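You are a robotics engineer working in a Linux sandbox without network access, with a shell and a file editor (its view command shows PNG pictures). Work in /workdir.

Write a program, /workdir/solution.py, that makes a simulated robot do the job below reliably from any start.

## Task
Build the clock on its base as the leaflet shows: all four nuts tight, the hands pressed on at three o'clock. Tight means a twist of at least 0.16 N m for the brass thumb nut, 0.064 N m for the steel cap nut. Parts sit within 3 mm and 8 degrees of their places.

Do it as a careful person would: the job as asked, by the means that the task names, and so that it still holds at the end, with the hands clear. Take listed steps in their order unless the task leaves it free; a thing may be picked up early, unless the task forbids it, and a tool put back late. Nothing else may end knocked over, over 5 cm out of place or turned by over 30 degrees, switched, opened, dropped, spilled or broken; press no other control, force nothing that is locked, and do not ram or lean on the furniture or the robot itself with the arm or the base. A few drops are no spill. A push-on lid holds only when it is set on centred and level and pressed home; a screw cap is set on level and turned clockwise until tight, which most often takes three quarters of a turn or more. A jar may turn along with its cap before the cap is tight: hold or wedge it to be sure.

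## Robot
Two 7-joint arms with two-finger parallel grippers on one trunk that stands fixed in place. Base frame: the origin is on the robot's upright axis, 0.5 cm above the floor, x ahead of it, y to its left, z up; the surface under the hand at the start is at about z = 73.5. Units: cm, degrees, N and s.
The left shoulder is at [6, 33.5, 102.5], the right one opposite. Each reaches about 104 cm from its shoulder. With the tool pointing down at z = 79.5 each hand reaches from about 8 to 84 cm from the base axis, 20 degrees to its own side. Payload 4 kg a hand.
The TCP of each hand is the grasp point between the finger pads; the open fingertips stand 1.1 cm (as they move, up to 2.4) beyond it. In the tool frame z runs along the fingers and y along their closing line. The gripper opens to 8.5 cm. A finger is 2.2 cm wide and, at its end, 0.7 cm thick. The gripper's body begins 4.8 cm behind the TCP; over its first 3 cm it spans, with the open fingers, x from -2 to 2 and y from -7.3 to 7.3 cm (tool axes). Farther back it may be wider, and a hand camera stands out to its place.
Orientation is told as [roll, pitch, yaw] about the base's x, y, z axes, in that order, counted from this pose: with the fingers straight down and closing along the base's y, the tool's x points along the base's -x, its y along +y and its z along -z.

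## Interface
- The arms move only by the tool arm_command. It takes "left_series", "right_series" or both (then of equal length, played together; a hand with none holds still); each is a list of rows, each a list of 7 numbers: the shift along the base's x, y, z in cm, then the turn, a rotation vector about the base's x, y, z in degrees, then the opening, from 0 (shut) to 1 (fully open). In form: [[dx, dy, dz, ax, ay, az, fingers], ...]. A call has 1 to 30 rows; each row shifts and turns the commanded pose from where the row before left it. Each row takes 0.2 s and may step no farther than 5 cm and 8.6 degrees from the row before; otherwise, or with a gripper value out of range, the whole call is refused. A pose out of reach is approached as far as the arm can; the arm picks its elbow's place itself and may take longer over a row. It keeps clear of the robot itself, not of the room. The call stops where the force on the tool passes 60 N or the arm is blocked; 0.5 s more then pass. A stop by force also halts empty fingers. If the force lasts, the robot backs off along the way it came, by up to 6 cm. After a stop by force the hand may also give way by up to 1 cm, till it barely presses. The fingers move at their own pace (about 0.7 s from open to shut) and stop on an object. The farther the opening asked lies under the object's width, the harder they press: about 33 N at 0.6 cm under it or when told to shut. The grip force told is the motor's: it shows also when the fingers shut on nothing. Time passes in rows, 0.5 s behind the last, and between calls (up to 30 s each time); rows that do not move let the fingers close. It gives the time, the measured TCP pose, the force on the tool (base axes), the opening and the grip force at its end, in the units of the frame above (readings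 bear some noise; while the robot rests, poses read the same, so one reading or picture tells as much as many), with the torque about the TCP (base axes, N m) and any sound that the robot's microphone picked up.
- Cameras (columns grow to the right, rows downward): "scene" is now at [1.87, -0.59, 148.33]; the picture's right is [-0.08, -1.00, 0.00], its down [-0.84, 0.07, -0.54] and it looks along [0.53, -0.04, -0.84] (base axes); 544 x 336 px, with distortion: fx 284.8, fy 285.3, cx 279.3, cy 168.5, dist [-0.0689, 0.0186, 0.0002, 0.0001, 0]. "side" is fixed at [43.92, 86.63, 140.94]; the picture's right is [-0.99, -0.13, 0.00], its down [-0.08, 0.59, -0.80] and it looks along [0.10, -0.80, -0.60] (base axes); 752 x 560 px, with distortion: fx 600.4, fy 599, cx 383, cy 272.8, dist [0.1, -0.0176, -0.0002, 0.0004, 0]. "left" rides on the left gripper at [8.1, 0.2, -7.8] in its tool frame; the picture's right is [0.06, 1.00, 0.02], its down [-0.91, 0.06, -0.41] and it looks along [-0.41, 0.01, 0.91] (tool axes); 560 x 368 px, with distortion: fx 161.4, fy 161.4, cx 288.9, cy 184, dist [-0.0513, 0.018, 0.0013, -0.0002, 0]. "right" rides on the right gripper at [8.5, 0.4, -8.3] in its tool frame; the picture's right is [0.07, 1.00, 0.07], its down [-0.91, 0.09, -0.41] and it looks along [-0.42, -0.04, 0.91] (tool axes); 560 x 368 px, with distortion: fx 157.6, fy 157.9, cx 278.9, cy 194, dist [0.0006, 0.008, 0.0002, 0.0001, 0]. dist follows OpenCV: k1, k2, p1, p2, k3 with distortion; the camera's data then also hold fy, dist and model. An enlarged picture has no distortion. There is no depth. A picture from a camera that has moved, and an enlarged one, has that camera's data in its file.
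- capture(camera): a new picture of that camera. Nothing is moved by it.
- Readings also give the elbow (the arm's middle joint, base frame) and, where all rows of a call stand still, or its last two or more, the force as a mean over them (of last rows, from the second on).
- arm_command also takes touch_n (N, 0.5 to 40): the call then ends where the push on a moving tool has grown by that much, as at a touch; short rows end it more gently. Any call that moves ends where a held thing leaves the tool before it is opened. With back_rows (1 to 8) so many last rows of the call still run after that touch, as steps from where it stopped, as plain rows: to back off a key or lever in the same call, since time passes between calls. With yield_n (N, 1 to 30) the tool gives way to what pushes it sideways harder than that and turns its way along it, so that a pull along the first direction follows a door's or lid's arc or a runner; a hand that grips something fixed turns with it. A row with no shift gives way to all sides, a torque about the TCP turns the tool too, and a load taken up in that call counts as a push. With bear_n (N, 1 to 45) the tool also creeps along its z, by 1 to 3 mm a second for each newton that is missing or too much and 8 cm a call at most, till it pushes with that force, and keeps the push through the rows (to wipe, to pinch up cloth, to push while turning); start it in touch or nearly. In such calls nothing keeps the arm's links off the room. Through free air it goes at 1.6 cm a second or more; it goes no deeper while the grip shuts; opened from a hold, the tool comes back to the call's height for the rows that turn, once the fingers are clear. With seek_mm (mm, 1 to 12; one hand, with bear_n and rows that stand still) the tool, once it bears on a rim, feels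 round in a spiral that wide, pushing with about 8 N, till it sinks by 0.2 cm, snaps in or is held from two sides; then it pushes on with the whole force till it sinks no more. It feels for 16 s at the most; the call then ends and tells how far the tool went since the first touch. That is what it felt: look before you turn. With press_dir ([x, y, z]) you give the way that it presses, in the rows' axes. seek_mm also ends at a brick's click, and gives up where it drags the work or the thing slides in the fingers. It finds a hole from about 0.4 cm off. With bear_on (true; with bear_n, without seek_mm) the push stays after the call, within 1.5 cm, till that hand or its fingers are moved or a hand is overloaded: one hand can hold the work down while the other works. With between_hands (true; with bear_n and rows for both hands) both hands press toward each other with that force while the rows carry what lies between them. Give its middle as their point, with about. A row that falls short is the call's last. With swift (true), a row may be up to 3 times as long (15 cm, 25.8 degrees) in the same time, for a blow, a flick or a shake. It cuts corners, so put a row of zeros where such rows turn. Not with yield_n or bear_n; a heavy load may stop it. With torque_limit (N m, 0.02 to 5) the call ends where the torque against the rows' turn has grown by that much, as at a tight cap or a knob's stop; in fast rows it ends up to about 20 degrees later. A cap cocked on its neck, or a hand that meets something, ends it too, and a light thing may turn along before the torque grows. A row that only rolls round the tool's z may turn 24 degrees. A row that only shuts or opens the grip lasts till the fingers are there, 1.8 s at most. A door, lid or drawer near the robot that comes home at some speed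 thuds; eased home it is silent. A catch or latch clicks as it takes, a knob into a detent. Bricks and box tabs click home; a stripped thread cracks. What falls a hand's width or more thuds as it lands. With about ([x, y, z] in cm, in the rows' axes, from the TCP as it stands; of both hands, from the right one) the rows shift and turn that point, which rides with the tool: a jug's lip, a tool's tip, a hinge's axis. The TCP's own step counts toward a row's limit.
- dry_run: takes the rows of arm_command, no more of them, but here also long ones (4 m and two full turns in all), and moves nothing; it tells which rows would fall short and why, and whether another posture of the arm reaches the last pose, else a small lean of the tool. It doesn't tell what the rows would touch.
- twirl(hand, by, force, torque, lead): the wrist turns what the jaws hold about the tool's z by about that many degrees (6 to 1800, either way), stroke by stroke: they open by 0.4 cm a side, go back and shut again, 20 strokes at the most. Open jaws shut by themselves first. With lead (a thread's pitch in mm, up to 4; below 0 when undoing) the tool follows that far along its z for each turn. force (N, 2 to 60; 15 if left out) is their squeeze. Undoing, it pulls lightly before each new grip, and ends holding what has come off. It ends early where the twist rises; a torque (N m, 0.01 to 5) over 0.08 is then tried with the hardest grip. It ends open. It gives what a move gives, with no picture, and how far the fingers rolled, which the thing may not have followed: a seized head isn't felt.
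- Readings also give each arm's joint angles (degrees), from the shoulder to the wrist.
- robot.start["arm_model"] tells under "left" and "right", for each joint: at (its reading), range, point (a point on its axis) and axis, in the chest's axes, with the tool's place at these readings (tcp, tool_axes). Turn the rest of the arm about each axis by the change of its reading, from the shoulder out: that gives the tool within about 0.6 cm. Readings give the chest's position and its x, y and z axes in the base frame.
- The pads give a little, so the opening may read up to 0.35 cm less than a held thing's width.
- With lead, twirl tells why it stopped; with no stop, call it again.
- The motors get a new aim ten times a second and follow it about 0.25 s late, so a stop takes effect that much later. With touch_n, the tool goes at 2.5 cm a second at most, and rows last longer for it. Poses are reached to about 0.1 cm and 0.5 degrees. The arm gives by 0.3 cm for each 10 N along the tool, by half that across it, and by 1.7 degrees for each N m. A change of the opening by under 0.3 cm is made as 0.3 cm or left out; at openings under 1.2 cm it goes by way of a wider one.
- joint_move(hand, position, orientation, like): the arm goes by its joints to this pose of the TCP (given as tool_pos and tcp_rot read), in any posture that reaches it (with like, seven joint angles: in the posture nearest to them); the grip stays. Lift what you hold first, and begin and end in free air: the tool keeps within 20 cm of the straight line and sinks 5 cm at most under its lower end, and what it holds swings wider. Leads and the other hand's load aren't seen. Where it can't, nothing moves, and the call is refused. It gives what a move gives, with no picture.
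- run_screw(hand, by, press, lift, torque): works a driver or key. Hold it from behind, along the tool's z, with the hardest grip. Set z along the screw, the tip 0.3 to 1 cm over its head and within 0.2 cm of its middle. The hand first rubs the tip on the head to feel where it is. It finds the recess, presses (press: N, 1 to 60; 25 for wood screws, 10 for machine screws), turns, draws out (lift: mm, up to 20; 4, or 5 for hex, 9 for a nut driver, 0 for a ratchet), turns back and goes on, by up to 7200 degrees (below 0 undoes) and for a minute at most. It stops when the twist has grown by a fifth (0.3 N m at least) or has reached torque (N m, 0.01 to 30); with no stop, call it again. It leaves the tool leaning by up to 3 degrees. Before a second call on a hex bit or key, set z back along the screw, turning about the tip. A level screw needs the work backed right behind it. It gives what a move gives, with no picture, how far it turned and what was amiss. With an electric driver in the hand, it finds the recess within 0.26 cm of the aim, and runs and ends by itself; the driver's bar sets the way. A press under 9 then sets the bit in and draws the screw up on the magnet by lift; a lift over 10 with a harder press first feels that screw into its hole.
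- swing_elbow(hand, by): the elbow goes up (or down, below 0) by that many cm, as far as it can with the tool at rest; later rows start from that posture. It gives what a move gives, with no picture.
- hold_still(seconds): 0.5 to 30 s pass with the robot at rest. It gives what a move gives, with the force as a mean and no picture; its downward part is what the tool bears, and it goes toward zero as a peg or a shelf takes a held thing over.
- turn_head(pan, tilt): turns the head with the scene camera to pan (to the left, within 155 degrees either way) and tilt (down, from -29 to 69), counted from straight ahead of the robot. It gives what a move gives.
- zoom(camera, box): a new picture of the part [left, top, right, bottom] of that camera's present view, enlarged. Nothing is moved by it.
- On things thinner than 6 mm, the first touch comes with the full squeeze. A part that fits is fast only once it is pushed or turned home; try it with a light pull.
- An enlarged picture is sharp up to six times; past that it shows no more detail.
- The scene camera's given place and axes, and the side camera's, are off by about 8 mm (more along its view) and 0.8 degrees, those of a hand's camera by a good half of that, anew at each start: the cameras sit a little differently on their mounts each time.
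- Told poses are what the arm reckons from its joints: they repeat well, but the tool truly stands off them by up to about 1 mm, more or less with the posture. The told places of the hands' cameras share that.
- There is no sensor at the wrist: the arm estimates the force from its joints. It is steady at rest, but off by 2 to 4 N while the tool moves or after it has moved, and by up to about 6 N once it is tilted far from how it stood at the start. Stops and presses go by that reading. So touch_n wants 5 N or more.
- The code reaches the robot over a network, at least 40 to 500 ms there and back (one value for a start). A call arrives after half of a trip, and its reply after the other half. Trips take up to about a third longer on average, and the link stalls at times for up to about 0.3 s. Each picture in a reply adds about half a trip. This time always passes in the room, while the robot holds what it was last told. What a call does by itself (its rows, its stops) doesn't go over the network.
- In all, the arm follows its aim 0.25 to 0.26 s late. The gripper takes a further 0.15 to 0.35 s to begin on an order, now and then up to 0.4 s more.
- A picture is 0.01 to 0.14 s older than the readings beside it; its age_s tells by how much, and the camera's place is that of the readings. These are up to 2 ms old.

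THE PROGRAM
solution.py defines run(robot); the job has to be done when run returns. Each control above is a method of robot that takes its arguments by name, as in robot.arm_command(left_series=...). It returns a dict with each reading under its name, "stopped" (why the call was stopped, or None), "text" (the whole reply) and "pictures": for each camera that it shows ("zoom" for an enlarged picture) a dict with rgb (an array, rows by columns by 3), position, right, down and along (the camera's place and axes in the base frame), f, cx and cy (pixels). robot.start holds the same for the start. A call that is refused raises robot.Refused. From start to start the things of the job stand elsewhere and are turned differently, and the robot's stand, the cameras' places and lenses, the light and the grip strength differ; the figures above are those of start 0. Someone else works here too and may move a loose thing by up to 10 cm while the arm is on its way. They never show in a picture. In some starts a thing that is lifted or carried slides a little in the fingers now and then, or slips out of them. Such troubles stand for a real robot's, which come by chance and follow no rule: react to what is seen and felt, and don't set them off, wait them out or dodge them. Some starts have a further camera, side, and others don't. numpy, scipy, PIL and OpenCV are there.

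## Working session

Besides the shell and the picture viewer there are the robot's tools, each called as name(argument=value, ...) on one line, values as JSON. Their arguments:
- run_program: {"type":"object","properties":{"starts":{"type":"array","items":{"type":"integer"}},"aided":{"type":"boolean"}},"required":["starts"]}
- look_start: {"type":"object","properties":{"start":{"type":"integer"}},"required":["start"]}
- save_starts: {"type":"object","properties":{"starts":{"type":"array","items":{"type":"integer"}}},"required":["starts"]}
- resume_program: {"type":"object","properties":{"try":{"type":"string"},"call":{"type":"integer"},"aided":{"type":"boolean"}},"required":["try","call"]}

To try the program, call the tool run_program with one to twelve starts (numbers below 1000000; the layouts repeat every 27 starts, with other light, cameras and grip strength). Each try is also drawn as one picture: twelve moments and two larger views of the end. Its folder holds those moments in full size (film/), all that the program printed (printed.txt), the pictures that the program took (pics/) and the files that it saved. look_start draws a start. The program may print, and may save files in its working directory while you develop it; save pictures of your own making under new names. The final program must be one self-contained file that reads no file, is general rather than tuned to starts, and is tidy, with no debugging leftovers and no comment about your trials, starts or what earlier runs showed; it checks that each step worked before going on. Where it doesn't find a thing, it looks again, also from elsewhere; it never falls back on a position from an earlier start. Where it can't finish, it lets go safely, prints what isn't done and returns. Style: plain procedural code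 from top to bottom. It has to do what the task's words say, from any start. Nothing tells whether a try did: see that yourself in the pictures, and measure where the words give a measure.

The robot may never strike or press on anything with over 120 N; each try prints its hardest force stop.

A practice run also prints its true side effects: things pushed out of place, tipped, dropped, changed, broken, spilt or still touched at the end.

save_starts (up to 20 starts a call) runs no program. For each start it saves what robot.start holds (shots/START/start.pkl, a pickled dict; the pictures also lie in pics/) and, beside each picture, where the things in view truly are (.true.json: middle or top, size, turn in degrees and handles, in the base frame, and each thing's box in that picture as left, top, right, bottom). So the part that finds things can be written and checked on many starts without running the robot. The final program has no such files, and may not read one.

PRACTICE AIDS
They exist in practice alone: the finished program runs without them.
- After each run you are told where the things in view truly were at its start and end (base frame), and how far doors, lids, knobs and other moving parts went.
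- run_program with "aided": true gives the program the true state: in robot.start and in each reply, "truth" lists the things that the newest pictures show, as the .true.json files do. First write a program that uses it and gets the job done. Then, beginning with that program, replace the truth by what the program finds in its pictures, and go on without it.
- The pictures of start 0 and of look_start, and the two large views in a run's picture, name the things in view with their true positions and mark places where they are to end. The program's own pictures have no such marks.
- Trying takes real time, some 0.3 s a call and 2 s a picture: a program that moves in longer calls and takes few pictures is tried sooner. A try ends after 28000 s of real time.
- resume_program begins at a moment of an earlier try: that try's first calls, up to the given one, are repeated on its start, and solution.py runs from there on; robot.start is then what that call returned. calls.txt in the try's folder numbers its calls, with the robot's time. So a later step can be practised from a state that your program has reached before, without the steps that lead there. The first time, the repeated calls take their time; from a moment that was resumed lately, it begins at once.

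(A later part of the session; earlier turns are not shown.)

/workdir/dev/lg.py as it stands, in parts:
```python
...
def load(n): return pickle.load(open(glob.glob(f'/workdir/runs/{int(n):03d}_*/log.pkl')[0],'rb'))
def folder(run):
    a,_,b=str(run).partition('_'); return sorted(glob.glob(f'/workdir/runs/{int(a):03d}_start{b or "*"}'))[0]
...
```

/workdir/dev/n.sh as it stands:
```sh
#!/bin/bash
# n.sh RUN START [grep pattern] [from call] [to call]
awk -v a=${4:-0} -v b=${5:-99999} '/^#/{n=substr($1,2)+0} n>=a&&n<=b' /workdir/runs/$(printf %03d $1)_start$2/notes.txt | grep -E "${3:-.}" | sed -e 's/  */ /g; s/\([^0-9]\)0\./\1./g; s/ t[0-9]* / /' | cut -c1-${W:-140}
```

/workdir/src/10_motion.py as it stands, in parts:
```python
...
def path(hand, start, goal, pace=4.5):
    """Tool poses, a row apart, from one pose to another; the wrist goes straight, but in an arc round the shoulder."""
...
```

run_program(starts=[356,378,379,380,381,382,383,384,385,386,387,388], aided=true)

```text
start 356: the program ran to its end; ended at 2130 s after 1302 calls; force stops 0; side effects: none; picture: runs/044_start356/film.png
truly, at the start (base frame, cm): clock base middle [78.2, -9.7, 79.4], turned -112.0 degrees; spring barrel middle [61.7, 20.0, 74.1], turned -16.0 degrees; centre wheel middle [87.8, 18.7, 75.1], turned 13.0 degrees; copper third wheel middle [66.3, 31.5, 74.4], turned 170.0 degrees; steel escape wheel middle [58.1, 28.5, 74.3], turned -75.0 degrees; black anchor middle [54.0, -37.7, 73.9], turned 95.0 degrees; brass bridge middle [53.7, -8.9, 74.6], turned 81.0 degrees; clock bell middle [71.3, 19.1, 74.2], turned 69.0 degrees; small hour wheel middle [75.1, 36.6, 73.9], turned 176.0 degrees; dial ring middle [73.4, -36.2, 73.9], turned -85.0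 degrees; brass thumb nut middle [55.2, -26.7, 73.7], turned -35.0 degrees; brass thumb nut middle [49.8, -28.1, 73.7], turned 106.0 degrees; brass thumb nut middle [60.5, -46.6, 73.7], turned -30.0 degrees; short hour hand middle [61.6, -38.2, 73.6], turned 84.0 degrees; long minute hand middle [46.1, -49.0, 73.6], turned 67.0 degrees; steel cap nut middle [55.1, 7.9, 73.8], turned -86.0 degrees
truly, at the end (base frame, cm): clock base middle [78.1, -9.6, 79.4], turned -112.0 degrees; spring barrel middle [79.8, -5.5, 76.5], turned 11.0 degrees; centre wheel middle [78.2, -9.6, 77.5], turned 0.0 degrees; copper third wheel middle [76.8, -13.0, 78.8], turned -151.0 degrees; steel escape wheel middle [75.6, -16.0, 79.3], turned -77.0 degrees; black anchor middle [74.6, -18.4, 79.7], turned -107.0 degrees; brass bridge middle [78.1, -9.6, 81.0], turned 68.0 degrees; clock bell middle [86.6, -1.7, 78.7], turned 97.0 degrees; small hour wheel middle [78.1, -9.6, 82.0], turned 114.0 degrees; dial ring middle [78.1, -9.6, 81.7], turned -112.0 degrees; brass thumb nut middle [73.8, -20.6, 81.8], turned -54.0 degrees; brass thumb nut middle [82.5, 1.4, 81.8], turned 165.0 degrees; brass thumb nut middle [86.6, -1.7, 80.3], turned 58.0 degrees; short hour hand middle [77.3, -11.6, 83.3], turned -112.0 degrees; long minute hand middle [81.2, -10.7, 84.2], turned -111.0 degrees; steel cap nut middle [78.1, -9.6, 85.4], turned -148.0 degrees
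The clock is built.

start 378: the program ran to its end; ended at 1584 s after 1043 calls; force stops 0; side effects: none; picture: runs/044_start378/film.png
truly, at the start (base frame, cm): clock base middle [52.3, -4.9, 80.1], turned 92.0 degrees; spring barrel middle [47.5, 21.1, 74.8], turned -146.0 degrees; centre wheel middle [62.6, 44.2, 75.8], turned 162.0 degrees; copper third wheel middle [74.1, 34.2, 75.1], turned 156.0 degrees; steel escape wheel middle [40.1, 20.3, 75.0], turned 160.0 degrees; black anchor middle [35.0, 13.1, 74.5], turned 121.0 degrees; brass bridge middle [37.7, -13.6, 75.2], turned 102.0 degrees; clock bell middle [44.5, 42.0, 74.8], turned -99.0 degrees; small hour wheel middle [28.2, -22.8, 74.6], turned -80.0 degrees; dial ring middle [61.9, -35.7, 74.5], turned -105.0 degrees; brass thumb nut middle [44.5, -23.4, 74.3], turned -113.0 degrees; brass thumb nut middle [51.8, -28.8, 74.3], turned -22.0 degrees; brass thumb nut middle [43.0, -38.5, 74.3], turned -46.0 degrees; short hour hand middle [66.0, -51.1, 74.2], turned -35.0 degrees; long minute hand middle [33.9, -40.2, 74.2], turned 64.0 degrees; steel cap nut middle [42.8, 29.6, 74.5], turned 51.0 degrees
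truly, at the end (base frame, cm): clock base middle [52.2, -4.9, 80.1], turned 92.0 degrees; spring barrel middle [52.4, -9.3, 77.1], turned -164.0 degrees; centre wheel middle [52.2, -4.8, 78.2], turned 103.0 degrees; copper third wheel middle [52.1, -1.2, 79.5], turned 87.0 degrees; steel escape wheel middle [52.0, 2.0, 80.0], turned 164.0 degrees; black anchor middle [51.9, 4.5, 80.4], turned 91.0 degrees; brass bridge middle [52.2, -4.8, 81.6], turned 92.0 degrees; clock bell middle [47.6, -15.5, 79.3], turned -154.0 degrees; small hour wheel middle [52.3, -4.8, 82.7], turned -19.0 degrees; dial ring middle [52.2, -4.9, 82.4], turned 92.0 degrees; brass thumb nut middle [52.6, -16.7, 82.4], turned 166.0 degrees; brass thumb nut middle [51.9, 6.9, 82.4], turned 7.0 degrees; brass thumb nut middle [47.6, -15.5, 80.9], turned -53.0 degrees; short hour hand middle [52.1, -2.7, 84.0], turned 92.0 degrees; long minute hand middle [55.3, -3.9, 84.9], turned -73.0 degrees; steel cap nut middle [52.2, -4.9, 86.1], turned 13.0 degrees
The clock is built.

start 379: the program ran to its end; ended at 2512 s after 1234 calls; force stops 0; side effects: none; picture: runs/044_start379/film.png
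truly, at the start (base frame, cm): clock base middle [67.3, 13.9, 80.1], turned -73.0 degrees; spring barrel middle [46.7, 35.1, 74.8], turned -20.0 degrees; centre wheel middle [62.4, 53.8, 76.8], turned -122.0 degrees; copper third wheel middle [45.1, 13.5, 75.1], turned 112.0 degrees; steel escape wheel middle [54.5, 51.0, 75.0], turned 1.0 degrees; black anchor middle [84.6, 20.7, 74.6], turned 101.0 degrees; brass bridge middle [52.0, 9.3, 75.3], turned -73.0 degrees; clock bell middle [57.8, -21.6, 74.9], turned 19.0 degrees; small hour wheel middle [46.3, 2.1, 74.6], turned 26.0 degrees; dial ring middle [75.9, -18.3, 74.6], turned -68.0 degrees; brass thumb nut middle [75.6, 50.7, 74.4], turned -56.0 degrees; brass thumb nut middle [51.0, -20.5, 74.4], turned -109.0 degrees; brass thumb nut middle [62.2, -28.9, 74.4], turned -129.0 degrees; short hour hand middle [55.9, -28.3, 74.3], turned 113.0 degrees; long minute hand middle [89.6, -27.6, 74.3], turned -114.0 degrees; steel cap nut middle [45.6, 42.8, 74.5], turned -105.0 degrees
truly, at the end (base frame, cm): clock base middle [67.3, 13.9, 80.1], turned -73.0 degrees; spring barrel middle [66.0, 18.2, 77.2], turned -42.0 degrees; centre wheel middle [67.3, 13.9, 78.2], turned 170.0 degrees; copper third wheel middle [68.4, 10.5, 79.5], turned 77.0 degrees; steel escape wheel middle [69.4, 7.3, 80.0], turned -55.0 degrees; black anchor middle [70.1, 4.9, 80.4], turned -73.0 degrees; brass bridge middle [67.3, 14.0, 81.7], turned -73.0 degrees; clock bell middle [69.1, 25.4, 79.4], turned 68.0 degrees; small hour wheel middle [67.3, 13.9, 82.7], turned 15.0 degrees; dial ring middle [67.3, 13.9, 82.4], turned -73.0 degrees; brass thumb nut middle [70.8, 2.6, 82.5], turned -100.0 degrees; brass thumb nut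 middle [63.9, 25.2, 82.5], turned -51.0 degrees; brass thumb nut middle [69.1, 25.4, 81.0], turned -152.0 degrees; short hour hand middle [67.9, 11.9, 84.0], turned -74.0 degrees; long minute hand middle [70.4, 14.9, 84.9], turned -72.0 degrees; steel cap nut middle [67.3, 13.9, 86.1], turned -128.0 degrees
The clock is built.

start 380: the program ran to its end; ended at 2061 s after 1157 calls; force stops 0; side effects: none; picture: runs/044_start380/film.png
truly, at the start (base frame, cm): clock base middle [73.5, -14.8, 80.7], turned -86.0 degrees; spring barrel middle [59.7, 24.1, 75.4], turned 56.0 degrees; centre wheel middle [78.8, 10.2, 77.4], turned 23.0 degrees; copper third wheel middle [90.0, 22.4, 75.7], turned -35.0 degrees; steel escape wheel middle [77.8, 21.6, 76.6], turned 6.0 degrees; black anchor middle [60.5, -27.3, 75.1], turned -47.0 degrees; brass bridge middle [54.4, -11.5, 75.8], turned 71.0 degrees; clock bell middle [57.7, 8.8, 75.4], turned 88.0 degrees; small hour wheel middle [69.5, 10.3, 75.2], turned -32.0 degrees; dial ring middle [76.4, -40.3, 75.1], turned -95.0 degrees; brass thumb nut middle [60.8, -41.6, 74.9], turned -59.0 degrees; brass thumb nut middle [67.3, 39.2, 74.9], turned 104.0 degrees; brass thumb nut middle [52.4, -30.8, 74.9], turned 47.0 degrees; short hour hand middle [58.0, -52.9, 74.8], turned 17.0 degrees; long minute hand middle [77.0, -51.6, 74.8], turned -85.0 degrees; steel cap nut middle [53.6, -34.5, 75.1], turned 127.0 degrees
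truly, at the end (base frame, cm): clock base middle [73.5, -14.8, 80.7], turned -86.0 degrees; spring barrel middle [73.2, -10.4, 77.7], turned -70.0 degrees; centre wheel middle [73.4, -14.8, 78.8], turned -30.0 degrees; copper third wheel middle [73.7, -18.4, 80.1], turned -7.0 degrees; steel escape wheel middle [74.0, -21.7, 80.6], turned 19.0 degrees; black anchor middle [74.1, -24.2, 81.0], turned -81.0 degrees; brass bridge middle [73.5, -14.7, 82.2], turned -86.0 degrees; clock bell middle [77.8, -3.9, 79.9], turned 32.0 degrees; small hour wheel middle [73.5, -14.8, 83.3], turned -64.0 degrees; dial ring middle [73.5, -14.8, 83.0], turned -86.0 degrees; brass thumb nut middle [74.3, -26.6, 83.0], turned -55.0 degrees; brass thumb nut middle [77.7, -4.0, 81.5], turned 34.0 degrees; brass thumb nut middle [72.6, -3.0, 83.0], turned 1.0 degrees; short hour hand middle [73.6, -16.9, 84.6], turned -86.0 degrees; long minute hand middle [76.7, -14.6, 85.5], turned -86.0 degrees; steel cap nut middle [73.5, -14.8, 86.7], turned 101.0 degrees
The clock is built.

start 381: the program ran to its end; ended at 2695 s after 1321 calls; force stops 0; side effects: none; picture: runs/044_start381/film.png
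truly, at the start (base frame, cm): clock base middle [73.8, -4.5, 80.8], turned -103.0 degrees; spring barrel middle [59.2, 15.2, 75.5], turned 145.0 degrees; centre wheel middle [73.4, 42.3, 76.5], turned 51.0 degrees; copper third wheel middle [73.6, 26.2, 76.8], turned 46.0 degrees; steel escape wheel middle [83.1, 33.9, 75.7], turned 44.0 degrees; black anchor middle [48.7, -34.0, 75.3], turned -52.0 degrees; brass bridge middle [55.4, -3.8, 76.0], turned 94.0 degrees; clock bell middle [55.1, 27.5, 75.6], turned 154.0 degrees; small hour wheel middle [46.0, -28.7, 75.3], turned 153.0 degrees; dial ring middle [67.4, -34.5, 75.3], turned -91.0 degrees; brass thumb nut middle [54.6, 41.5, 75.1], turned 23.0 degrees; brass thumb nut middle [54.3, -28.7, 75.1], turned -72.0 degrees; brass thumb nut middle [50.0, -15.5, 75.1], turned -67.0 degrees; short hour hand middle [51.6, -42.0, 75.0], turned -31.0 degrees; long minute hand middle [65.2, -55.4, 75.0], turned -95.0 degrees; steel cap nut middle [48.1, 1.3, 75.2], turned -166.0 degrees
truly, at the end (base frame, cm): clock base middle [73.7, -4.5, 80.8], turned -103.0 degrees; spring barrel middle [74.7, -0.1, 77.9], turned 60.0 degrees; centre wheel middle [73.8, -4.5, 78.9], turned 19.0 degrees; copper third wheel middle [73.0, -8.0, 80.2], turned 92.0 degrees; steel escape wheel middle [72.2, -11.2, 80.7], turned 31.0 degrees; black anchor middle [71.7, -13.7, 81.2], turned -98.0 degrees; brass bridge middle [73.7, -4.5, 82.4], turned -102.0 degrees; clock bell middle [81.0, 4.6, 80.1], turned -165.0 degrees; small hour wheel middle [73.8, -4.5, 83.4], turned 125.0 degrees; dial ring middle [73.7, -4.5, 83.1], turned -103.0 degrees; brass thumb nut middle [76.3, 7.0, 83.2], turned 14.0 degrees; brass thumb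 nut middle [80.9, 4.7, 81.7], turned -77.0 degrees; brass thumb nut middle [71.2, -16.0, 83.2], turned -82.0 degrees; short hour hand middle [73.3, -6.6, 84.7], turned -103.0 degrees; long minute hand middle [76.9, -5.2, 85.6], turned -102.0 degrees; steel cap nut middle [73.7, -4.5, 86.8], turned -174.0 degrees
The clock is built.

start 382: the program ran to its end; ended at 2079 s after 1081 calls; force stops 0; side effects: none; picture: runs/044_start382/film.png
truly, at the start (base frame, cm): clock base middle [65.3, 19.1, 80.6], turned -78.0 degrees; spring barrel middle [54.4, 41.9, 75.3], turned -163.0 degrees; centre wheel middle [75.1, 54.2, 76.3], turned 98.0 degrees; copper third wheel middle [45.4, 45.3, 75.6], turned -114.0 degrees; steel escape wheel middle [76.8, 38.9, 75.5], turned 171.0 degrees; black anchor middle [57.6, -0.2, 75.0], turned 77.0 degrees; brass bridge middle [52.0, 19.7, 75.7], turned -83.0 degrees; clock bell middle [51.1, -7.6, 75.3], turned -153.0 degrees; small hour wheel middle [44.1, 22.4, 75.1], turned 128.0 degrees; dial ring middle [77.2, -6.0, 75.0], turned 17.0 degrees; brass thumb nut middle [47.6, 8.1, 74.8], turned -19.0 degrees; brass thumb nut middle [39.8, 53.4, 74.8], turned -71.0 degrees; brass thumb nut middle [56.9, -6.6, 74.8], turned 138.0 degrees; short hour hand middle [57.1, -13.8, 74.7], turned -4.0 degrees; long minute hand middle [62.9, -22.6, 74.7], turned -25.0 degrees; steel cap nut middle [55.1, 58.9, 75.0], turned -47.0 degrees
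truly, at the end (base frame, cm): clock base middle [65.3, 19.1, 80.6], turned -78.0 degrees; spring barrel middle [64.4, 23.5, 77.6], turned 159.0 degrees; centre wheel middle [65.3, 19.1, 78.7], turned 63.0 degrees; copper third wheel middle [66.1, 15.6, 80.0], turned 164.0 degrees; steel escape wheel middle [66.7, 12.4, 80.5], turned 120.0 degrees; black anchor middle [67.2, 9.9, 80.9], turned -77.0 degrees; brass bridge middle [65.3, 19.2, 82.1], turned -78.0 degrees; clock bell middle [68.0, 30.3, 79.8], turned -102.0 degrees; small hour wheel middle [65.2, 19.1, 83.2], turned 110.0 degrees; dial ring middle [65.3, 19.1, 82.9], turned -78.0 degrees; brass thumb nut middle [68.0, 30.4, 81.4], turned -38.0 degrees; brass thumb nut middle [67.7, 7.6, 82.9], turned -142.0 degrees; brass thumb nut middle [62.8, 30.7, 82.9], turned -173.0 degrees; short hour hand middle [65.7, 17.0, 84.5], turned -78.0 degrees; long minute hand middle [68.4, 19.8, 85.4], turned -78.0 degrees; steel cap nut middle [65.3, 19.1, 86.6], turned -35.0 degrees
The clock is built.

start 383: the program ran to its end; ended at 2518 s after 1385 calls; force stops 0; side effects: none; picture: runs/044_start383/film.png
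truly, at the start (base frame, cm): clock base middle [78.2, -9.7, 79.8], turned -112.0 degrees; spring barrel middle [61.7, 20.0, 74.5], turned -16.0 degrees; centre wheel middle [87.8, 18.7, 75.5], turned 13.0 degrees; copper third wheel middle [66.3, 31.5, 74.8], turned 170.0 degrees; steel escape wheel middle [58.1, 28.5, 74.7], turned -75.0 degrees; black anchor middle [54.0, -37.7, 74.2], turned 95.0 degrees; brass bridge middle [53.7, -8.9, 74.9], turned 81.0 degrees; clock bell middle [71.3, 19.1, 74.5], turned 69.0 degrees; small hour wheel middle [75.1, 36.6, 74.3], turned 176.0 degrees; dial ring middle [73.4, -36.2, 74.2], turned -85.0 degrees; brass thumb nut middle [55.2, -26.7, 74.0], turned -35.0 degrees; brass thumb nut middle [49.8, -28.1, 74.0], turned 106.0 degrees; brass thumb nut middle [60.5, -46.6, 74.0], turned -30.0 degrees; short hour hand middle [61.6, -38.2, 73.9], turned 84.0 degrees; long minute hand middle [46.1, -49.0, 73.9], turned 67.0 degrees; steel cap nut middle [55.1, 7.9, 74.2], turned -86.0 degrees
truly, at the end (base frame, cm): clock base middle [78.1, -9.6, 79.8], turned -112.0 degrees; spring barrel middle [79.8, -5.5, 76.8], turned 6.0 degrees; centre wheel middle [78.2, -9.6, 77.9], turned 1.0 degrees; copper third wheel middle [76.8, -13.0, 79.2], turned 120.0 degrees; steel escape wheel middle [75.6, -16.0, 79.7], turned -77.0 degrees; black anchor middle [74.7, -18.4, 80.1], turned -108.0 degrees; brass bridge middle [78.1, -9.6, 81.3], turned 68.0 degrees; clock bell middle [86.7, -1.7, 79.0], turned 97.0 degrees; small hour wheel middle [78.1, -9.6, 82.4], turned 132.0 degrees; dial ring middle [78.1, -9.6, 82.1], turned -112.0 degrees; brass thumb nut middle [73.8, -20.6, 82.1], turned -53.0 degrees; brass thumb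 nut middle [82.5, 1.4, 82.1], turned 149.0 degrees; brass thumb nut middle [86.6, -1.7, 80.6], turned 65.0 degrees; short hour hand middle [77.3, -11.6, 83.7], turned -112.0 degrees; long minute hand middle [81.0, -11.1, 84.6], turned -117.0 degrees; steel cap nut middle [78.1, -9.6, 85.8], turned -107.0 degrees
The clock is built.

start 384: the program ran to its end; ended at 2622 s after 1494 calls; force stops 0; side effects: none; picture: runs/044_start384/film.png
truly, at the start (base frame, cm): clock base middle [65.7, 13.3, 81.1], turned -68.0 degrees; spring barrel middle [50.4, 35.9, 75.8], turned -55.0 degrees; centre wheel middle [61.9, 41.8, 77.8], turned -180.0 degrees; copper third wheel middle [61.0, 34.7, 77.1], turned -150.0 degrees; steel escape wheel middle [68.6, 53.8, 76.0], turned -92.0 degrees; black anchor middle [56.3, 61.8, 75.6], turned -40.0 degrees; brass bridge middle [46.9, 9.6, 76.3], turned 96.0 degrees; clock bell middle [43.0, 51.3, 75.9], turned -114.0 degrees; small hour wheel middle [55.4, -18.1, 75.6], turned 61.0 degrees; dial ring middle [79.9, -13.1, 75.6], turned -86.0 degrees; brass thumb nut middle [63.0, -8.7, 75.4], turned 24.0 degrees; brass thumb nut middle [63.0, -17.6, 75.4], turned -65.0 degrees; brass thumb nut middle [37.5, 41.5, 75.4], turned 66.0 degrees; short hour hand middle [61.6, -31.9, 75.3], turned 31.0 degrees; long minute hand middle [78.9, -27.6, 75.3], turned -154.0 degrees; steel cap nut middle [49.2, -15.2, 75.5], turned -98.0 degrees
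truly, at the end (base frame, cm): clock base middle [65.7, 13.3, 81.1], turned -68.0 degrees; spring barrel middle [64.0, 17.5, 78.2], turned -72.0 degrees; centre wheel middle [65.7, 13.3, 79.2], turned 123.0 degrees; copper third wheel middle [67.0, 10.0, 80.5], turned 156.0 degrees; steel escape wheel middle [68.2, 7.0, 81.0], turned -142.0 degrees; black anchor middle [69.2, 4.6, 81.5], turned -66.0 degrees; brass bridge middle [65.7, 13.3, 82.7], turned 112.0 degrees; clock bell middle [66.4, 24.9, 80.4], turned -151.0 degrees; small hour wheel middle [65.7, 13.3, 83.7], turned 74.0 degrees; dial ring middle [65.7, 13.3, 83.4], turned -68.0 degrees; brass thumb nut middle [70.1, 2.4, 83.5], turned 41.0 degrees; brass thumb nut middle [66.3, 24.9, 82.0], turned 1.0 degrees; brass thumb nut middle [61.2, 24.3, 83.5], turned 47.0 degrees; short hour hand middle [66.5, 11.4, 85.0], turned -67.0 degrees; long minute hand middle [68.6, 14.6, 85.9], turned -67.0 degrees; steel cap nut middle [65.7, 13.3, 87.1], turned -77.0 degrees
The clock is built.

start 385: the program ran to its end; ended at 2356 s after 1175 calls; force stops 0; side effects: none; picture: runs/044_start385/film.png
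truly, at the start (base frame, cm): clock base middle [73.3, 15.1, 79.7], turned -64.0 degrees; spring barrel middle [41.9, 54.9, 74.4], turned 177.0 degrees; centre wheel middle [64.8, 55.7, 76.4], turned 175.0 degrees; copper third wheel middle [75.5, 50.6, 74.7], turned -149.0 degrees; steel escape wheel middle [56.1, 53.2, 74.6], turned 14.0 degrees; black anchor middle [65.4, -22.0, 74.1], turned 116.0 degrees; brass bridge middle [57.4, 9.7, 74.8], turned 108.0 degrees; clock bell middle [51.0, 28.4, 74.4], turned 169.0 degrees; small hour wheel middle [67.5, -14.8, 74.2], turned 30.0 degrees; dial ring middle [83.8, -12.6, 74.1], turned -39.0 degrees; brass thumb nut middle [54.7, 35.7, 73.9], turned -83.0 degrees; brass thumb nut middle [47.2, 44.3, 73.9], turned -57.0 degrees; brass thumb nut middle [66.2, -2.3, 73.9], turned -167.0 degrees; short hour hand middle [64.4, -29.2, 73.8], turned -64.0 degrees; long minute hand middle [90.2, -31.5, 73.8], turned 11.0 degrees; steel cap nut middle [67.3, -7.3, 74.1], turned 125.0 degrees
truly, at the end (base frame, cm): clock base middle [73.2, 15.1, 79.7], turned -64.0 degrees; spring barrel middle [71.2, 19.1, 76.7], turned 134.0 degrees; centre wheel middle [73.3, 15.1, 77.7], turned 146.0 degrees; copper third wheel middle [74.8, 11.8, 79.0], turned 137.0 degrees; steel escape wheel middle [76.3, 8.9, 79.5], turned -58.0 degrees; black anchor middle [77.4, 6.7, 80.0], turned -60.0 degrees; brass bridge middle [73.2, 15.1, 81.2], turned 116.0 degrees; clock bell middle [73.1, 26.7, 78.9], turned 175.0 degrees; small hour wheel middle [73.3, 15.2, 82.3], turned 57.0 degrees; dial ring middle [73.2, 15.1, 81.9], turned -64.0 degrees; brass thumb nut middle [73.1, 26.8, 80.5], turned -62.0 degrees; brass thumb nut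 middle [68.0, 25.7, 82.0], turned -79.0 degrees; brass thumb nut middle [78.4, 4.5, 82.0], turned -119.0 degrees; short hour hand middle [74.2, 13.2, 83.5], turned -64.0 degrees; long minute hand middle [76.1, 16.6, 84.5], turned -62.0 degrees; steel cap nut middle [73.2, 15.1, 85.6], turned 115.0 degrees
The clock is built.

start 386: the program ran to its end; ended at 1939 s after 1082 calls; force stops 0; side effects: none; picture: runs/044_start386/film.png
truly, at the start (base frame, cm): clock base middle [66.2, -2.3, 80.5], turned -68.0 degrees; spring barrel middle [47.3, -35.4, 75.2], turned 17.0 degrees; centre wheel middle [51.3, 36.5, 76.2], turned -140.0 degrees; copper third wheel middle [77.3, 40.0, 75.5], turned 69.0 degrees; steel escape wheel middle [67.6, 43.1, 75.4], turned 31.0 degrees; black anchor middle [56.8, -30.6, 74.9], turned 42.0 degrees; brass bridge middle [46.5, -0.9, 75.6], turned 98.0 degrees; clock bell middle [55.3, 20.2, 75.2], turned 167.0 degrees; small hour wheel middle [45.3, 26.1, 75.0], turned -178.0 degrees; dial ring middle [85.4, -25.9, 74.9], turned 11.0 degrees; brass thumb nut middle [52.0, -21.6, 74.7], turned -70.0 degrees; brass thumb nut middle [62.4, -22.9, 74.7], turned -78.0 degrees; brass thumb nut middle [60.6, 36.8, 74.7], turned 84.0 degrees; short hour hand middle [53.6, -47.1, 74.6], turned 98.0 degrees; long minute hand middle [70.0, -48.5, 74.6], turned 47.0 degrees; steel cap nut middle [78.3, 11.7, 74.9], turned 101.0 degrees
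truly, at the end (base frame, cm): clock base middle [66.2, -2.3, 80.5], turned -68.0 degrees; spring barrel middle [64.5, 1.8, 77.5], turned 79.0 degrees; centre wheel middle [66.2, -2.3, 78.5], turned -124.0 degrees; copper third wheel middle [67.6, -5.7, 79.8], turned -9.0 degrees; steel escape wheel middle [68.8, -8.7, 80.3], turned -12.0 degrees; black anchor middle [69.7, -11.0, 80.8], turned -64.0 degrees; brass bridge middle [66.3, -2.3, 82.0], turned 112.0 degrees; clock bell middle [66.9, 9.3, 79.7], turned 169.0 degrees; small hour wheel middle [66.2, -2.3, 83.1], turned 134.0 degrees; dial ring middle [66.2, -2.3, 82.7], turned -68.0 degrees; brass thumb nut middle [66.9, 9.3, 81.3], turned -10.0 degrees; brass thumb nut middle [70.6, -13.2, 82.8], turned -108.0 degrees; brass thumb nut middle [61.8, 8.6, 82.8], turned 19.0 degrees; short hour hand middle [67.0, -4.3, 84.3], turned -67.0 degrees; long minute hand middle [69.2, -1.1, 85.3], turned -68.0 degrees; steel cap nut middle [66.2, -2.3, 86.4], turned 93.0 degrees
The clock is built.

start 387: the program ran to its end; ended at 2127 s after 1059 calls; force stops 0; side effects: none; picture: runs/044_start387/film.png
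truly, at the start (base frame, cm): clock base middle [67.3, 21.4, 81.2], turned -69.0 degrees; spring barrel middle [52.3, 51.9, 75.9], turned 55.0 degrees; centre wheel middle [61.4, 58.0, 77.9], turned -172.0 degrees; copper third wheel middle [76.4, 40.6, 76.2], turned 81.0 degrees; steel escape wheel middle [76.4, 59.2, 76.1], turned 107.0 degrees; black anchor middle [59.5, 1.5, 75.7], turned 75.0 degrees; brass bridge middle [53.0, 16.4, 76.4], turned 97.0 degrees; clock bell middle [48.9, 71.1, 76.0], turned 149.0 degrees; small hour wheel middle [56.6, -8.3, 75.7], turned -157.0 degrees; dial ring middle [72.0, -8.5, 75.7], turned -52.0 degrees; brass thumb nut middle [45.1, 26.3, 75.5], turned -102.0 degrees; brass thumb nut middle [46.8, 31.9, 75.5], turned -18.0 degrees; brass thumb nut middle [53.6, -21.1, 75.5], turned 138.0 degrees; short hour hand middle [54.3, -30.2, 75.4], turned -161.0 degrees; long minute hand middle [74.5, -19.8, 75.4], turned -63.0 degrees; steel cap nut middle [59.1, 5.2, 75.6], turned 115.0 degrees
truly, at the end (base frame, cm): clock base middle [67.3, 21.4, 81.2], turned -68.0 degrees; spring barrel middle [65.6, 25.5, 78.3], turned 17.0 degrees; centre wheel middle [67.3, 21.4, 79.3], turned 123.0 degrees; copper third wheel middle [68.6, 17.9, 80.6], turned 142.0 degrees; steel escape wheel middle [69.8, 14.9, 81.1], turned 50.0 degrees; black anchor middle [70.7, 12.6, 81.5], turned -65.0 degrees; brass bridge middle [67.2, 21.4, 82.8], turned 111.0 degrees; clock bell middle [68.0, 33.0, 80.5], turned 99.0 degrees; small hour wheel middle [67.3, 21.3, 83.8], turned -153.0 degrees; dial ring middle [67.3, 21.4, 83.5], turned -68.0 degrees; brass thumb nut middle [62.9, 32.3, 83.6], turned -118.0 degrees; brass thumb nut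 middle [71.6, 10.4, 83.6], turned -59.0 degrees; brass thumb nut middle [68.1, 33.0, 82.1], turned 178.0 degrees; short hour hand middle [68.1, 19.4, 85.1], turned -68.0 degrees; long minute hand middle [70.3, 22.6, 86.0], turned -68.0 degrees; steel cap nut middle [67.3, 21.4, 87.2], turned 137.0 degrees
The clock is built.

start 388: the program ran to its end; ended at 2045 s after 1109 calls; force stops 0; side effects: none; picture: runs/044_start388/film.png
truly, at the start (base frame, cm): clock base middle [70.6, -6.0, 79.9], turned -84.0 degrees; spring barrel middle [69.3, 46.3, 74.6], turned -135.0 degrees; centre wheel middle [87.9, 24.9, 75.6], turned -53.0 degrees; copper third wheel middle [76.0, 17.7, 75.9], turned 113.0 degrees; steel escape wheel middle [66.5, 38.9, 74.8], turned 144.0 degrees; black anchor middle [53.5, -40.3, 74.4], turned -33.0 degrees; brass bridge middle [48.8, -5.6, 75.1], turned -84.0 degrees; clock bell middle [62.0, 21.5, 74.7], turned 50.0 degrees; small hour wheel middle [54.8, 34.1, 74.4], turned 130.0 degrees; dial ring middle [67.9, -35.2, 74.4], turned -69.0 degrees; brass thumb nut middle [46.7, -20.5, 74.2], turned -171.0 degrees; brass thumb nut middle [54.5, -29.7, 74.2], turned -84.0 degrees; brass thumb nut middle [44.3, -34.6, 74.2], turned -82.0 degrees; short hour hand middle [44.2, -51.6, 74.1], turned -170.0 degrees; long minute hand middle [65.6, -48.4, 74.1], turned 68.0 degrees; steel cap nut middle [52.4, 10.2, 74.3], turned -159.0 degrees
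truly, at the end (base frame, cm): clock base middle [70.5, -6.0, 79.9], turned -84.0 degrees; spring barrel middle [70.1, -1.6, 77.0], turned -179.0 degrees; centre wheel middle [70.6, -6.0, 78.0], turned -95.0 degrees; copper third wheel middle [71.0, -9.7, 79.3], turned 109.0 degrees; steel escape wheel middle [71.3, -12.9, 79.8], turned 130.0 degrees; black anchor middle [71.6, -15.4, 80.2], turned -79.0 degrees; brass bridge middle [70.6, -6.0, 81.5], turned -83.0 degrees; clock bell middle [74.3, 4.9, 79.2], turned 37.0 degrees; small hour wheel middle [70.5, -6.0, 82.5], turned 147.0 degrees; dial ring middle [70.5, -6.0, 82.2], turned -84.0 degrees; brass thumb nut middle [69.2, 5.7, 82.3], turned -141.0 degrees; brass thumb nut middle [71.9, -17.7, 82.3], turned -80.0 degrees; brass thumb nut middle [74.3, 5.0, 80.8], turned -60.0 degrees; short hour hand middle [70.8, -8.1, 83.8], turned -83.0 degrees; long minute hand middle [73.7, -5.5, 84.7], turned -82.0 degrees; steel cap nut middle [70.5, -6.0, 85.9], turned -172.0 degrees
The clock is built.
```

```bash
cd /workdir; python3 dev/odd.py 44; W=150 dev/n.sh 44 378 . | awk '/== minute hand/{f=1} f' | grep -vE "stroke |twist|settle" | head -60
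```

```text
356 
378 
379  | third wheel third #214 SLIP LOST x.68 again | anchor anchor #317 RELAY x.59 again | bell bell #384 SLIP LOST x.6 again | thumb nut bell #779 SLIP LOST x.68 again | minute hand centre #1106 PUSH
380  | bridge centre #352 ROCK ROCK ROCK ROCK
381  | centre wheel centre #179 SLIP LOST x.67 again | anchor anchor #356 gate1 | bridge centre #419 SLIP LOST x.88 again | cap nut centre #1192 gate1
382  | cap nut centre #1071 PUSH
383  | barrel barrel #138 SLIP | anchor anchor #254 LOST x.7 again | hour wheel centre #966 SLIP LOST x.48 x.13 x.18 x.09 x.28 RELAY x.43 RELAY x.59 again | dial centre #1131 ROCK
384  | barrel barrel #124 SLIP LOST x.52 again | escape wheel escape #278 SLIP LOST x.52 again | bell bell #390 SLIP LOST x.53 again | thumb nut nine #660 SLIP LOST x.7 x.32 x.71 again SLIP LOST x.75 x.33 x.73 again | thumb nut bell #873 LOST x.75 again | minute hand centre #1162 SLIP LOST x.58 RELAY OUTDONE LOST x.6 RELAY OUTDONE LOST x.57 RELAY OUTDONE LOST x.61 RELAY x.7 RELAY x.78 again
385  | anchor anchor #264 RELAY x.63 again | minute hand centre #984 RELAY x.77 again | cap nut centre #1089 seek gate1
386 
387  | cap nut centre #921 LOST x.68 again
388 
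#882 == minute hand centre direct right 1.3 [-5.5 -. . ] [24.41 -. ] 1.45 2.85
#884 spot minute hand .77 off [ .05 -.06 .03] .6 tilt 0
#888 inspect minute hand .8 off [ .05 -.04 -.02] .6 tilt 0 lean .0
#891 take minute hand [-.05 .03 -.03] 1.39 False
#893 in hand minute hand .71 [-.05 .03 -. ] lean .1 off [.01 .01 .03] -.3 tilt 0 1.39
#901 locate 6 [.01 .01 .02] [ .01 -. -.01] off [.07 .05 .02] tilt 0
#902 in hand minute hand .72 [-.01 -.04 -.03] lean .0 off [-.04 -.04 -.06] -.6 tilt 0 1.39
#905 in hand minute hand .71 [-.01 . -.03] lean .0 off [-.02 -.03 -.12] -.0 tilt 0 1.39
#910 gate 0 -.62 [-1.3, -.4, -.3]
#911 >> ['heard: snap']
#912 >> ['heard: pop']
#912 lowered .81 0 [-.5, .0, 3.3] 1.39
#918 seated minute hand 2 .74 [ . -.01 .12] -1.1 true off [ .07 -.01 .57] .9 tilt 6
#922 seated minute hand 2 .73 [.06 .02 .16] -.95 true off [ .07 -.01 .57] .9 tilt 6
#924 ANCHOR .82 -1.14 off [.03 .1 .09] -.2 tilt 2
#924 state 14
#924 == cap nut centre direct left .45 [-10. -. .] [-48.08 -. ] 1.8 3.2
#928 spot cap nut .57 off [ .03 -.01 .03] tilt 0
#932 inspect cap nut .66 off [ .04 -.01 -.01] tilt 0 lean .0
#935 take cap nut [-.03 .06 .02] 1.77 False
#937 in hand cap nut .71 [.06 .01 . ] lean .41 off [ .02 .01 -.03] tilt 0 1.77
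#946 locate 5 [.01 .01 .01] [-.03 .02 -.03] off [ .04 .07 -.01] tilt 0
#947 in hand cap nut .77 [ .02 -.03 . ] lean .32 off [ .07 -.05 .04] tilt 1 1.77
#950 in hand cap nut .76 [-.03 .03 . ] lean .3 off [-.02 . .02] tilt 0 1.77
#954 gate 0 -.35 [-1.7, 2.4, 5.0]
#956 lowered .74 0 [-.9, 1.5, 1.5] 1.77
#962 seated cap nut 2 .72 [-.02 -.02 .59] .0 true off [ .04 .07 -.66] tilt 0
#962 strokes left -.0 [. . 2.74] 86.49 252.0
#970 locate 4 [.03 .18 .63] [ .01 -.07 -.03] off [ .05 -. -.04] tilt 0
#974 locate 6 [.03 .47 .76] [ .01 -.07 -.05] off [ .05 . -.06] tilt 0
#1003 >> ['heard: snap']
#1038 seated cap nut 2 .51 [.01 .01 .07] -.0 true off [ .05 . -.11] tilt 0
#1038 TIGHT True True
#1040 ANCHOR .82 -1.33 off [.02 .08 .01] -.5 tilt 2
#1043 calls 1043 real 2410 cpu 107
```

```bash
cd /workdir && cat dev/trace.py; python3 dev/trace.py 44_378 "minute hand" | tail -22 | cut -c1-150
```

```text
exec(open('/workdir/dev/env.py').read())
# trace.py RUN kind : changes of a part's true pose
L=pickle.load(open(folder(sys.argv[1])+'/log.pkl','rb')); last=None; out=[]
for i,(n,k,r) in enumerate(L):
    for t in r.get('truth') or []:
        if KIND.get(t['name'])==sys.argv[2]:
            s=(t['yaw'],t['tilt'],round(t['centre'][2]*2)/2) if len(sys.argv)<4 else (t['yaw'],t['tilt'],t['centre'])
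            if s!=last: out.append(f"{i}:{s}".replace(' ',''))
            last=s
print(' '.join(out))
0:(64.0,0,74.0) 891:(64.0,0,74.5) 892:(64.0,0,77.5) 894:(92.0,0,88.5) 904:(92.0,0,87.0) 910:(92.0,0,86.5) 911:(92.0,2,85.0) 912:(92.0,1,85.5) 913:(91.
```

```bash
cd /workdir && python3 - <<'E'
import sys; sys.path.insert(0,'/workdir/dev')
from lg import *
L=pickle.load(open(folder('44_378')+'/log.pkl','rb'))
for i in range(909,916):
    n,k,r=L[i]
    if n=='arm_command':
        print(i,len(k['right_series']),np.round(np.sum(k['right_series'],0)[:3],2),r['right_tool_pos'],r['right_tcp_rot'],r['right_force'],r['right_opening'],[l[:230] for l in r['text'].splitlines() if not l.startswith(('left','right','chest','head','time'))],[(t['foot_top_z'],t['tilt']) for t in r['truth'] if 'minute' in t['name']])
E
grep -c "heard: pop" runs/0[234]*/notes.txt | grep -v ":0"; grep -ho "heard: [a-z ,]*" runs/0[234]*/notes.txt | sort | uniq -c; for r in runs/044_*; do awk '/== (hour|minute) hand/{printf "\n  %s ", $4} /== cap/{exit} /== hour hand/{f=1} f&&/ press |snap|lowered/{ if ($3=="press") printf "p%s ", $4; else if ($3=="lowered") printf "L%s ", $4; else printf "snap "}' $r/notes.txt | tr -d '\n'; echo; done
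```

```text
909 3 [-0.01 -0.02  0.  ] [52.35, -4.82, 89.44] [0.0, 0.0, -155.2] [-0.1, 0.6, 1.1] 1.39 [] [([86.7, 87.6], 0)]
910 7 [ 0.    0.   -0.85] [52.35, -4.8, 88.52] [0.0, 0.0, -155.2] [-1.3, -0.4, -0.3] 1.39 [] [([85.8, 86.8], 0)]
911 6 [ 0.    0.   -1.38] [52.31, -4.82, 87.2] [-0.1, -0.2, -155.2] [-1.2, 2.8, -13.0] 1.39 ['heard: snap', "stopped in row 6 (right hand): the force on the tool changed by as much as was asked; the commanded pose now lies on the row's line, as far along as the tool got"] [([84.5, 85.7], 2)]
912 2 [ 0.    0.   -0.06] [52.37, -4.79, 87.95] [0.0, 0.0, -155.2] [-0.5, 0.0, 3.3] 1.39 ['heard: pop'] [([85.2, 86.2], 1)]
913 1 [0. 0. 0.] [52.38, -4.78, 87.81] [0.0, 0.0, -155.2] [-0.4, 0.1, 0.3] 1.92 [] [([83.9, 85.6], 6)]
914 5 [0.   0.   3.12] [52.36, -4.8, 90.95] [0.0, 0.0, -155.2] [-1.9, 0.8, 1.3] 1.92 [] [([83.9, 85.6], 6)]
runs/044_start378/notes.txt:1
      1 heard: pop
    202 heard: snap
    194 heard: snap 
     15 heard: thud
  hour L0.31 p12 snap p22   minute L0.08 p12 snap p22 
  hour L0.24 p12 snap p22   minute snap L0.81 
  hour L0.12 snap p12   minute L0.22 p12 snap p22 
  hour L0.18 p12 snap p22   minute L0.35 p12 snap p22 
  hour L0.24 snap p12   minute L0.24 snap p12 
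  hour L0.24 p12 snap p22   minute L0.17 p12 snap p22 
  hour L0.23 p12 snap p22   minute L0.07 snap p12 
  hour L0.34 p12 snap p22   minute   minute   minute   minute   minute   minute   minute L0.22 p12 snap p22 
  hour L0.05 p12 snap p22   minute   minute L0.02 p12 snap p22 
  hour L1.76 snap p12   minute snap L0.12 
  hour L0.18 snap p12   minute L0.22 p12 snap p22 
  hour L0.17 p12 snap p22   minute L0.2 p12 snap p22 
```

```bash
cd /workdir && W=135 dev/n.sh 44 384 "==|examine|inspect|OUTDONE|spot|take|set down" 1162 1340; W=135 dev/n.sh 44 383 "==|examine|inspect|OUTDONE|spot|take|set down" 966 1085;  W=135 dev/n.sh 44 383 . 136 146; W=135 dev/n.sh 44 380 . 350 375
```

```text
#1187 examine minute hand .58 lean 93.23 gap -.07 [ 73.11 -11.16 75.62] off [-.53 4.09 1.32] -91.2 tilt 90
#1187 == minute hand centre RELAY left 17.88 [-39.37 27.99 -3.66] [-60.6 22. ] .9 2.3
#1191 spot minute hand .58 off [-.8 4.2 1.39] -91.7 tilt 90
#1195 OUTDONE
#1220 examine minute hand .6 lean 88.62 gap -.02 [ 73.09 -11.15 75.63] off [-.55 4.1 1.33] -90.9 tilt 90
#1220 == minute hand centre RELAY right 17.12 [-41.39 18.23 1.45] [41.27 14. ] .9 2.3
#1222 spot minute hand .64 off [-.51 4.13 1.34] -90.2 tilt 90
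#1226 OUTDONE
#1253 examine minute hand .57 lean 89.55 gap .05 [ 73.09 -11.16 75.69] off [-.55 4.09 1.39] -91.0 tilt 90
#1253 == minute hand centre RELAY right 16.94 [-41.15 17.71 .47] [41.27 14. ] .9 2.3
#1255 spot minute hand .62 off [-.61 4.18 1.39] -90.2 tilt 90
#1259 OUTDONE
#1284 examine minute hand .61 lean 88.01 gap .0 [ 73.11 -11.15 75.65] off [-.54 4.1 1.35] -90.8 tilt 90
#1284 == minute hand centre RELAY right 17.17 [-41.12 8.15 2.01] [11.27 4. ] .9 2.3
#1286 spot minute hand .63 off [-.52 4.13 1.35] -90.3 tilt 90
#1290 inspect minute hand .77 off [-.54 4.13 1.69] -90.2 tilt 90 lean 88.01
#1293 take minute hand [ .02 .04 -.05] .92 False
#1298 set down [11.27 4. . ] [-.07 .03 .18] lean 89.9 .88
#1306 examine minute hand .7 lean 90.49 gap -.11 [ 60.64 -22.42 75.56] off [-3.62 2.01 1.26] -90.5 tilt 90
#1306 == minute hand centre RELAY right 5.29 [101.53 -.49 4.51] [101.27 64. ] 1.45 2.85
#1308 spot minute hand .72 off [-3.59 2.03 1.38] -90.4 tilt 90
#1312 inspect minute hand .76 off [-3.62 2.01 1.25] -90.3 tilt 90 lean 93.11
#1315 take minute hand [-.04 -.09 .05] 1.48 False
#1320 set down [101.27 64. -. ] [ .02 -.04 -.07] lean 26.0 1.48
#1328 examine minute hand .78 lean .0 gap -.09 [ 60.75 -22.73 74.81] off [ .07 -.11 .01] -.1 tilt 0
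#1328 == minute hand centre direct right 1.67 [35.39 12. -. ] [44.74 12. ] 1.45 2.85
#1330 spot minute hand .79 off [ .11 -.07 .1 ] -.3 tilt 0
#1334 inspect minute hand .69 off [ .06 -.05 .06] -.2 tilt 0 lean .0
#1337 take minute hand [-.01 .01 .06] 1.4 False
#994 examine hour wheel .48 lean 178.85 gap -.15 [78.66 11.92 75.04] off [ .06 -.08 1.54] tilt 180
#1000 examine hour wheel .13 lean 175.54 gap .54 [73.9 -4.39 75.76] off [ -4.7 -16.39 2.26] tilt 180
#1006 examine hour wheel .18 lean 89.51 gap 1.88 [70.78 -8.4 77. ] off [ -7.82 -20.4 3.5 ] tilt 180
#1012 examine hour wheel .09 lean 129.75 gap -1.86 [53.59 -2.72 73.28] off [-25.01 -14.72 -.22] tilt 180
#1018 examine hour wheel .28 lean 85.15 gap 1.0 [77.02 3.43 76.1 ] off [-1.58 -8.57 2.6 ] tilt 180
#1018 == hour wheel centre RELAY left 14.57 [120.45 -38.99 .71] [-107.96 64. ] 3.25 4.65
#1020 spot hour wheel .62 off [-.03 -.07 1.69] tilt 180
#1024 inspect hour wheel .34 off [ .02 -.08 1.61] tilt 180 lean 178.85
#1027 take hour wheel [-. .09 -.09] 3.25 False
#1034 set down [-107.96 64. . ] [-. -.04 .01] lean 75.7 3.25
#1042 examine hour wheel .43 lean 172.0 gap -.22 [58.94 12.13 75.03] -
#1042 == hour wheel centre RELAY right 12.58 [-70.95 -42.06 -1.34] [99.54 64. ] 3.25 4.65
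#1046 spot hour wheel .45 -
#1050 inspect hour wheel .34 - lean 172.0
#1053 take hour wheel [-.02 -.03 -.02] 3.28 False
#1060 set down [99.54 64. . ] [ .03 -.09 .2 ] lean 65.7 3.28
#1068 examine hour wheel .59 lean .0 gap -.06 [ 52.48 -27.04 73.51] off [-.02 -.04 .01] tilt 0
#1068 == hour wheel centre direct right 1.49 [-50.01 12. . ] [18.48 12. ] 1.5 2.9
#1070 spot hour wheel .54 off [-.01 -.03 .07] tilt 0
#1074 inspect hour wheel .65 off [-.01 -.05 .07] tilt 0 lean .0
#1077 take hour wheel [.02 .02 .03] 1.39 False
#136 in hand barrel .56 [. .01 . ] lean .22 off [ .07 -.01 .08] tilt 0 5.37
#137 settle 1 .0 .0
#138 >> ['stopped in row 7 (left hand): the held thing left the tool; the commanded pose is now the measured o']
#138 gate 0 -.6 [-1.1, .3, .3]
#139 lowered .45 2.1 [-.5, .4, 5.0] .0
#145 seated barrel 2 .55 [ .02 -.01 .01] -.0 true off [-.02 -.05 .09] tilt 0
#145 state 1
#145 == centre wheel centre direct left 2.47 [-10. 32. .] [-21.9 32. ] 1.25 2.65
#352 ROCK 3.94
#355 ROCK 3.93
#358 ROCK 3.93
#361 ROCK 3.93
#362 lowered 3.94 0 [-.6, -2.1, 3.7] 2.2
#368 seated bridge 2 .75 [-.01 .1 -.01] -.25 true off [ .04 -.15 .02] -.1 tilt 0
#368 state 7
#368 == thumb nut three direct right .93 [-10. -. .] [ 3.85 -. ] 2.2 3.6
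#370 spot thumb nut .86 off [ .03 -.02 .04] tilt 0
#374 inspect thumb nut .79 off [ .02 -. .06] tilt 0 lean .0
```

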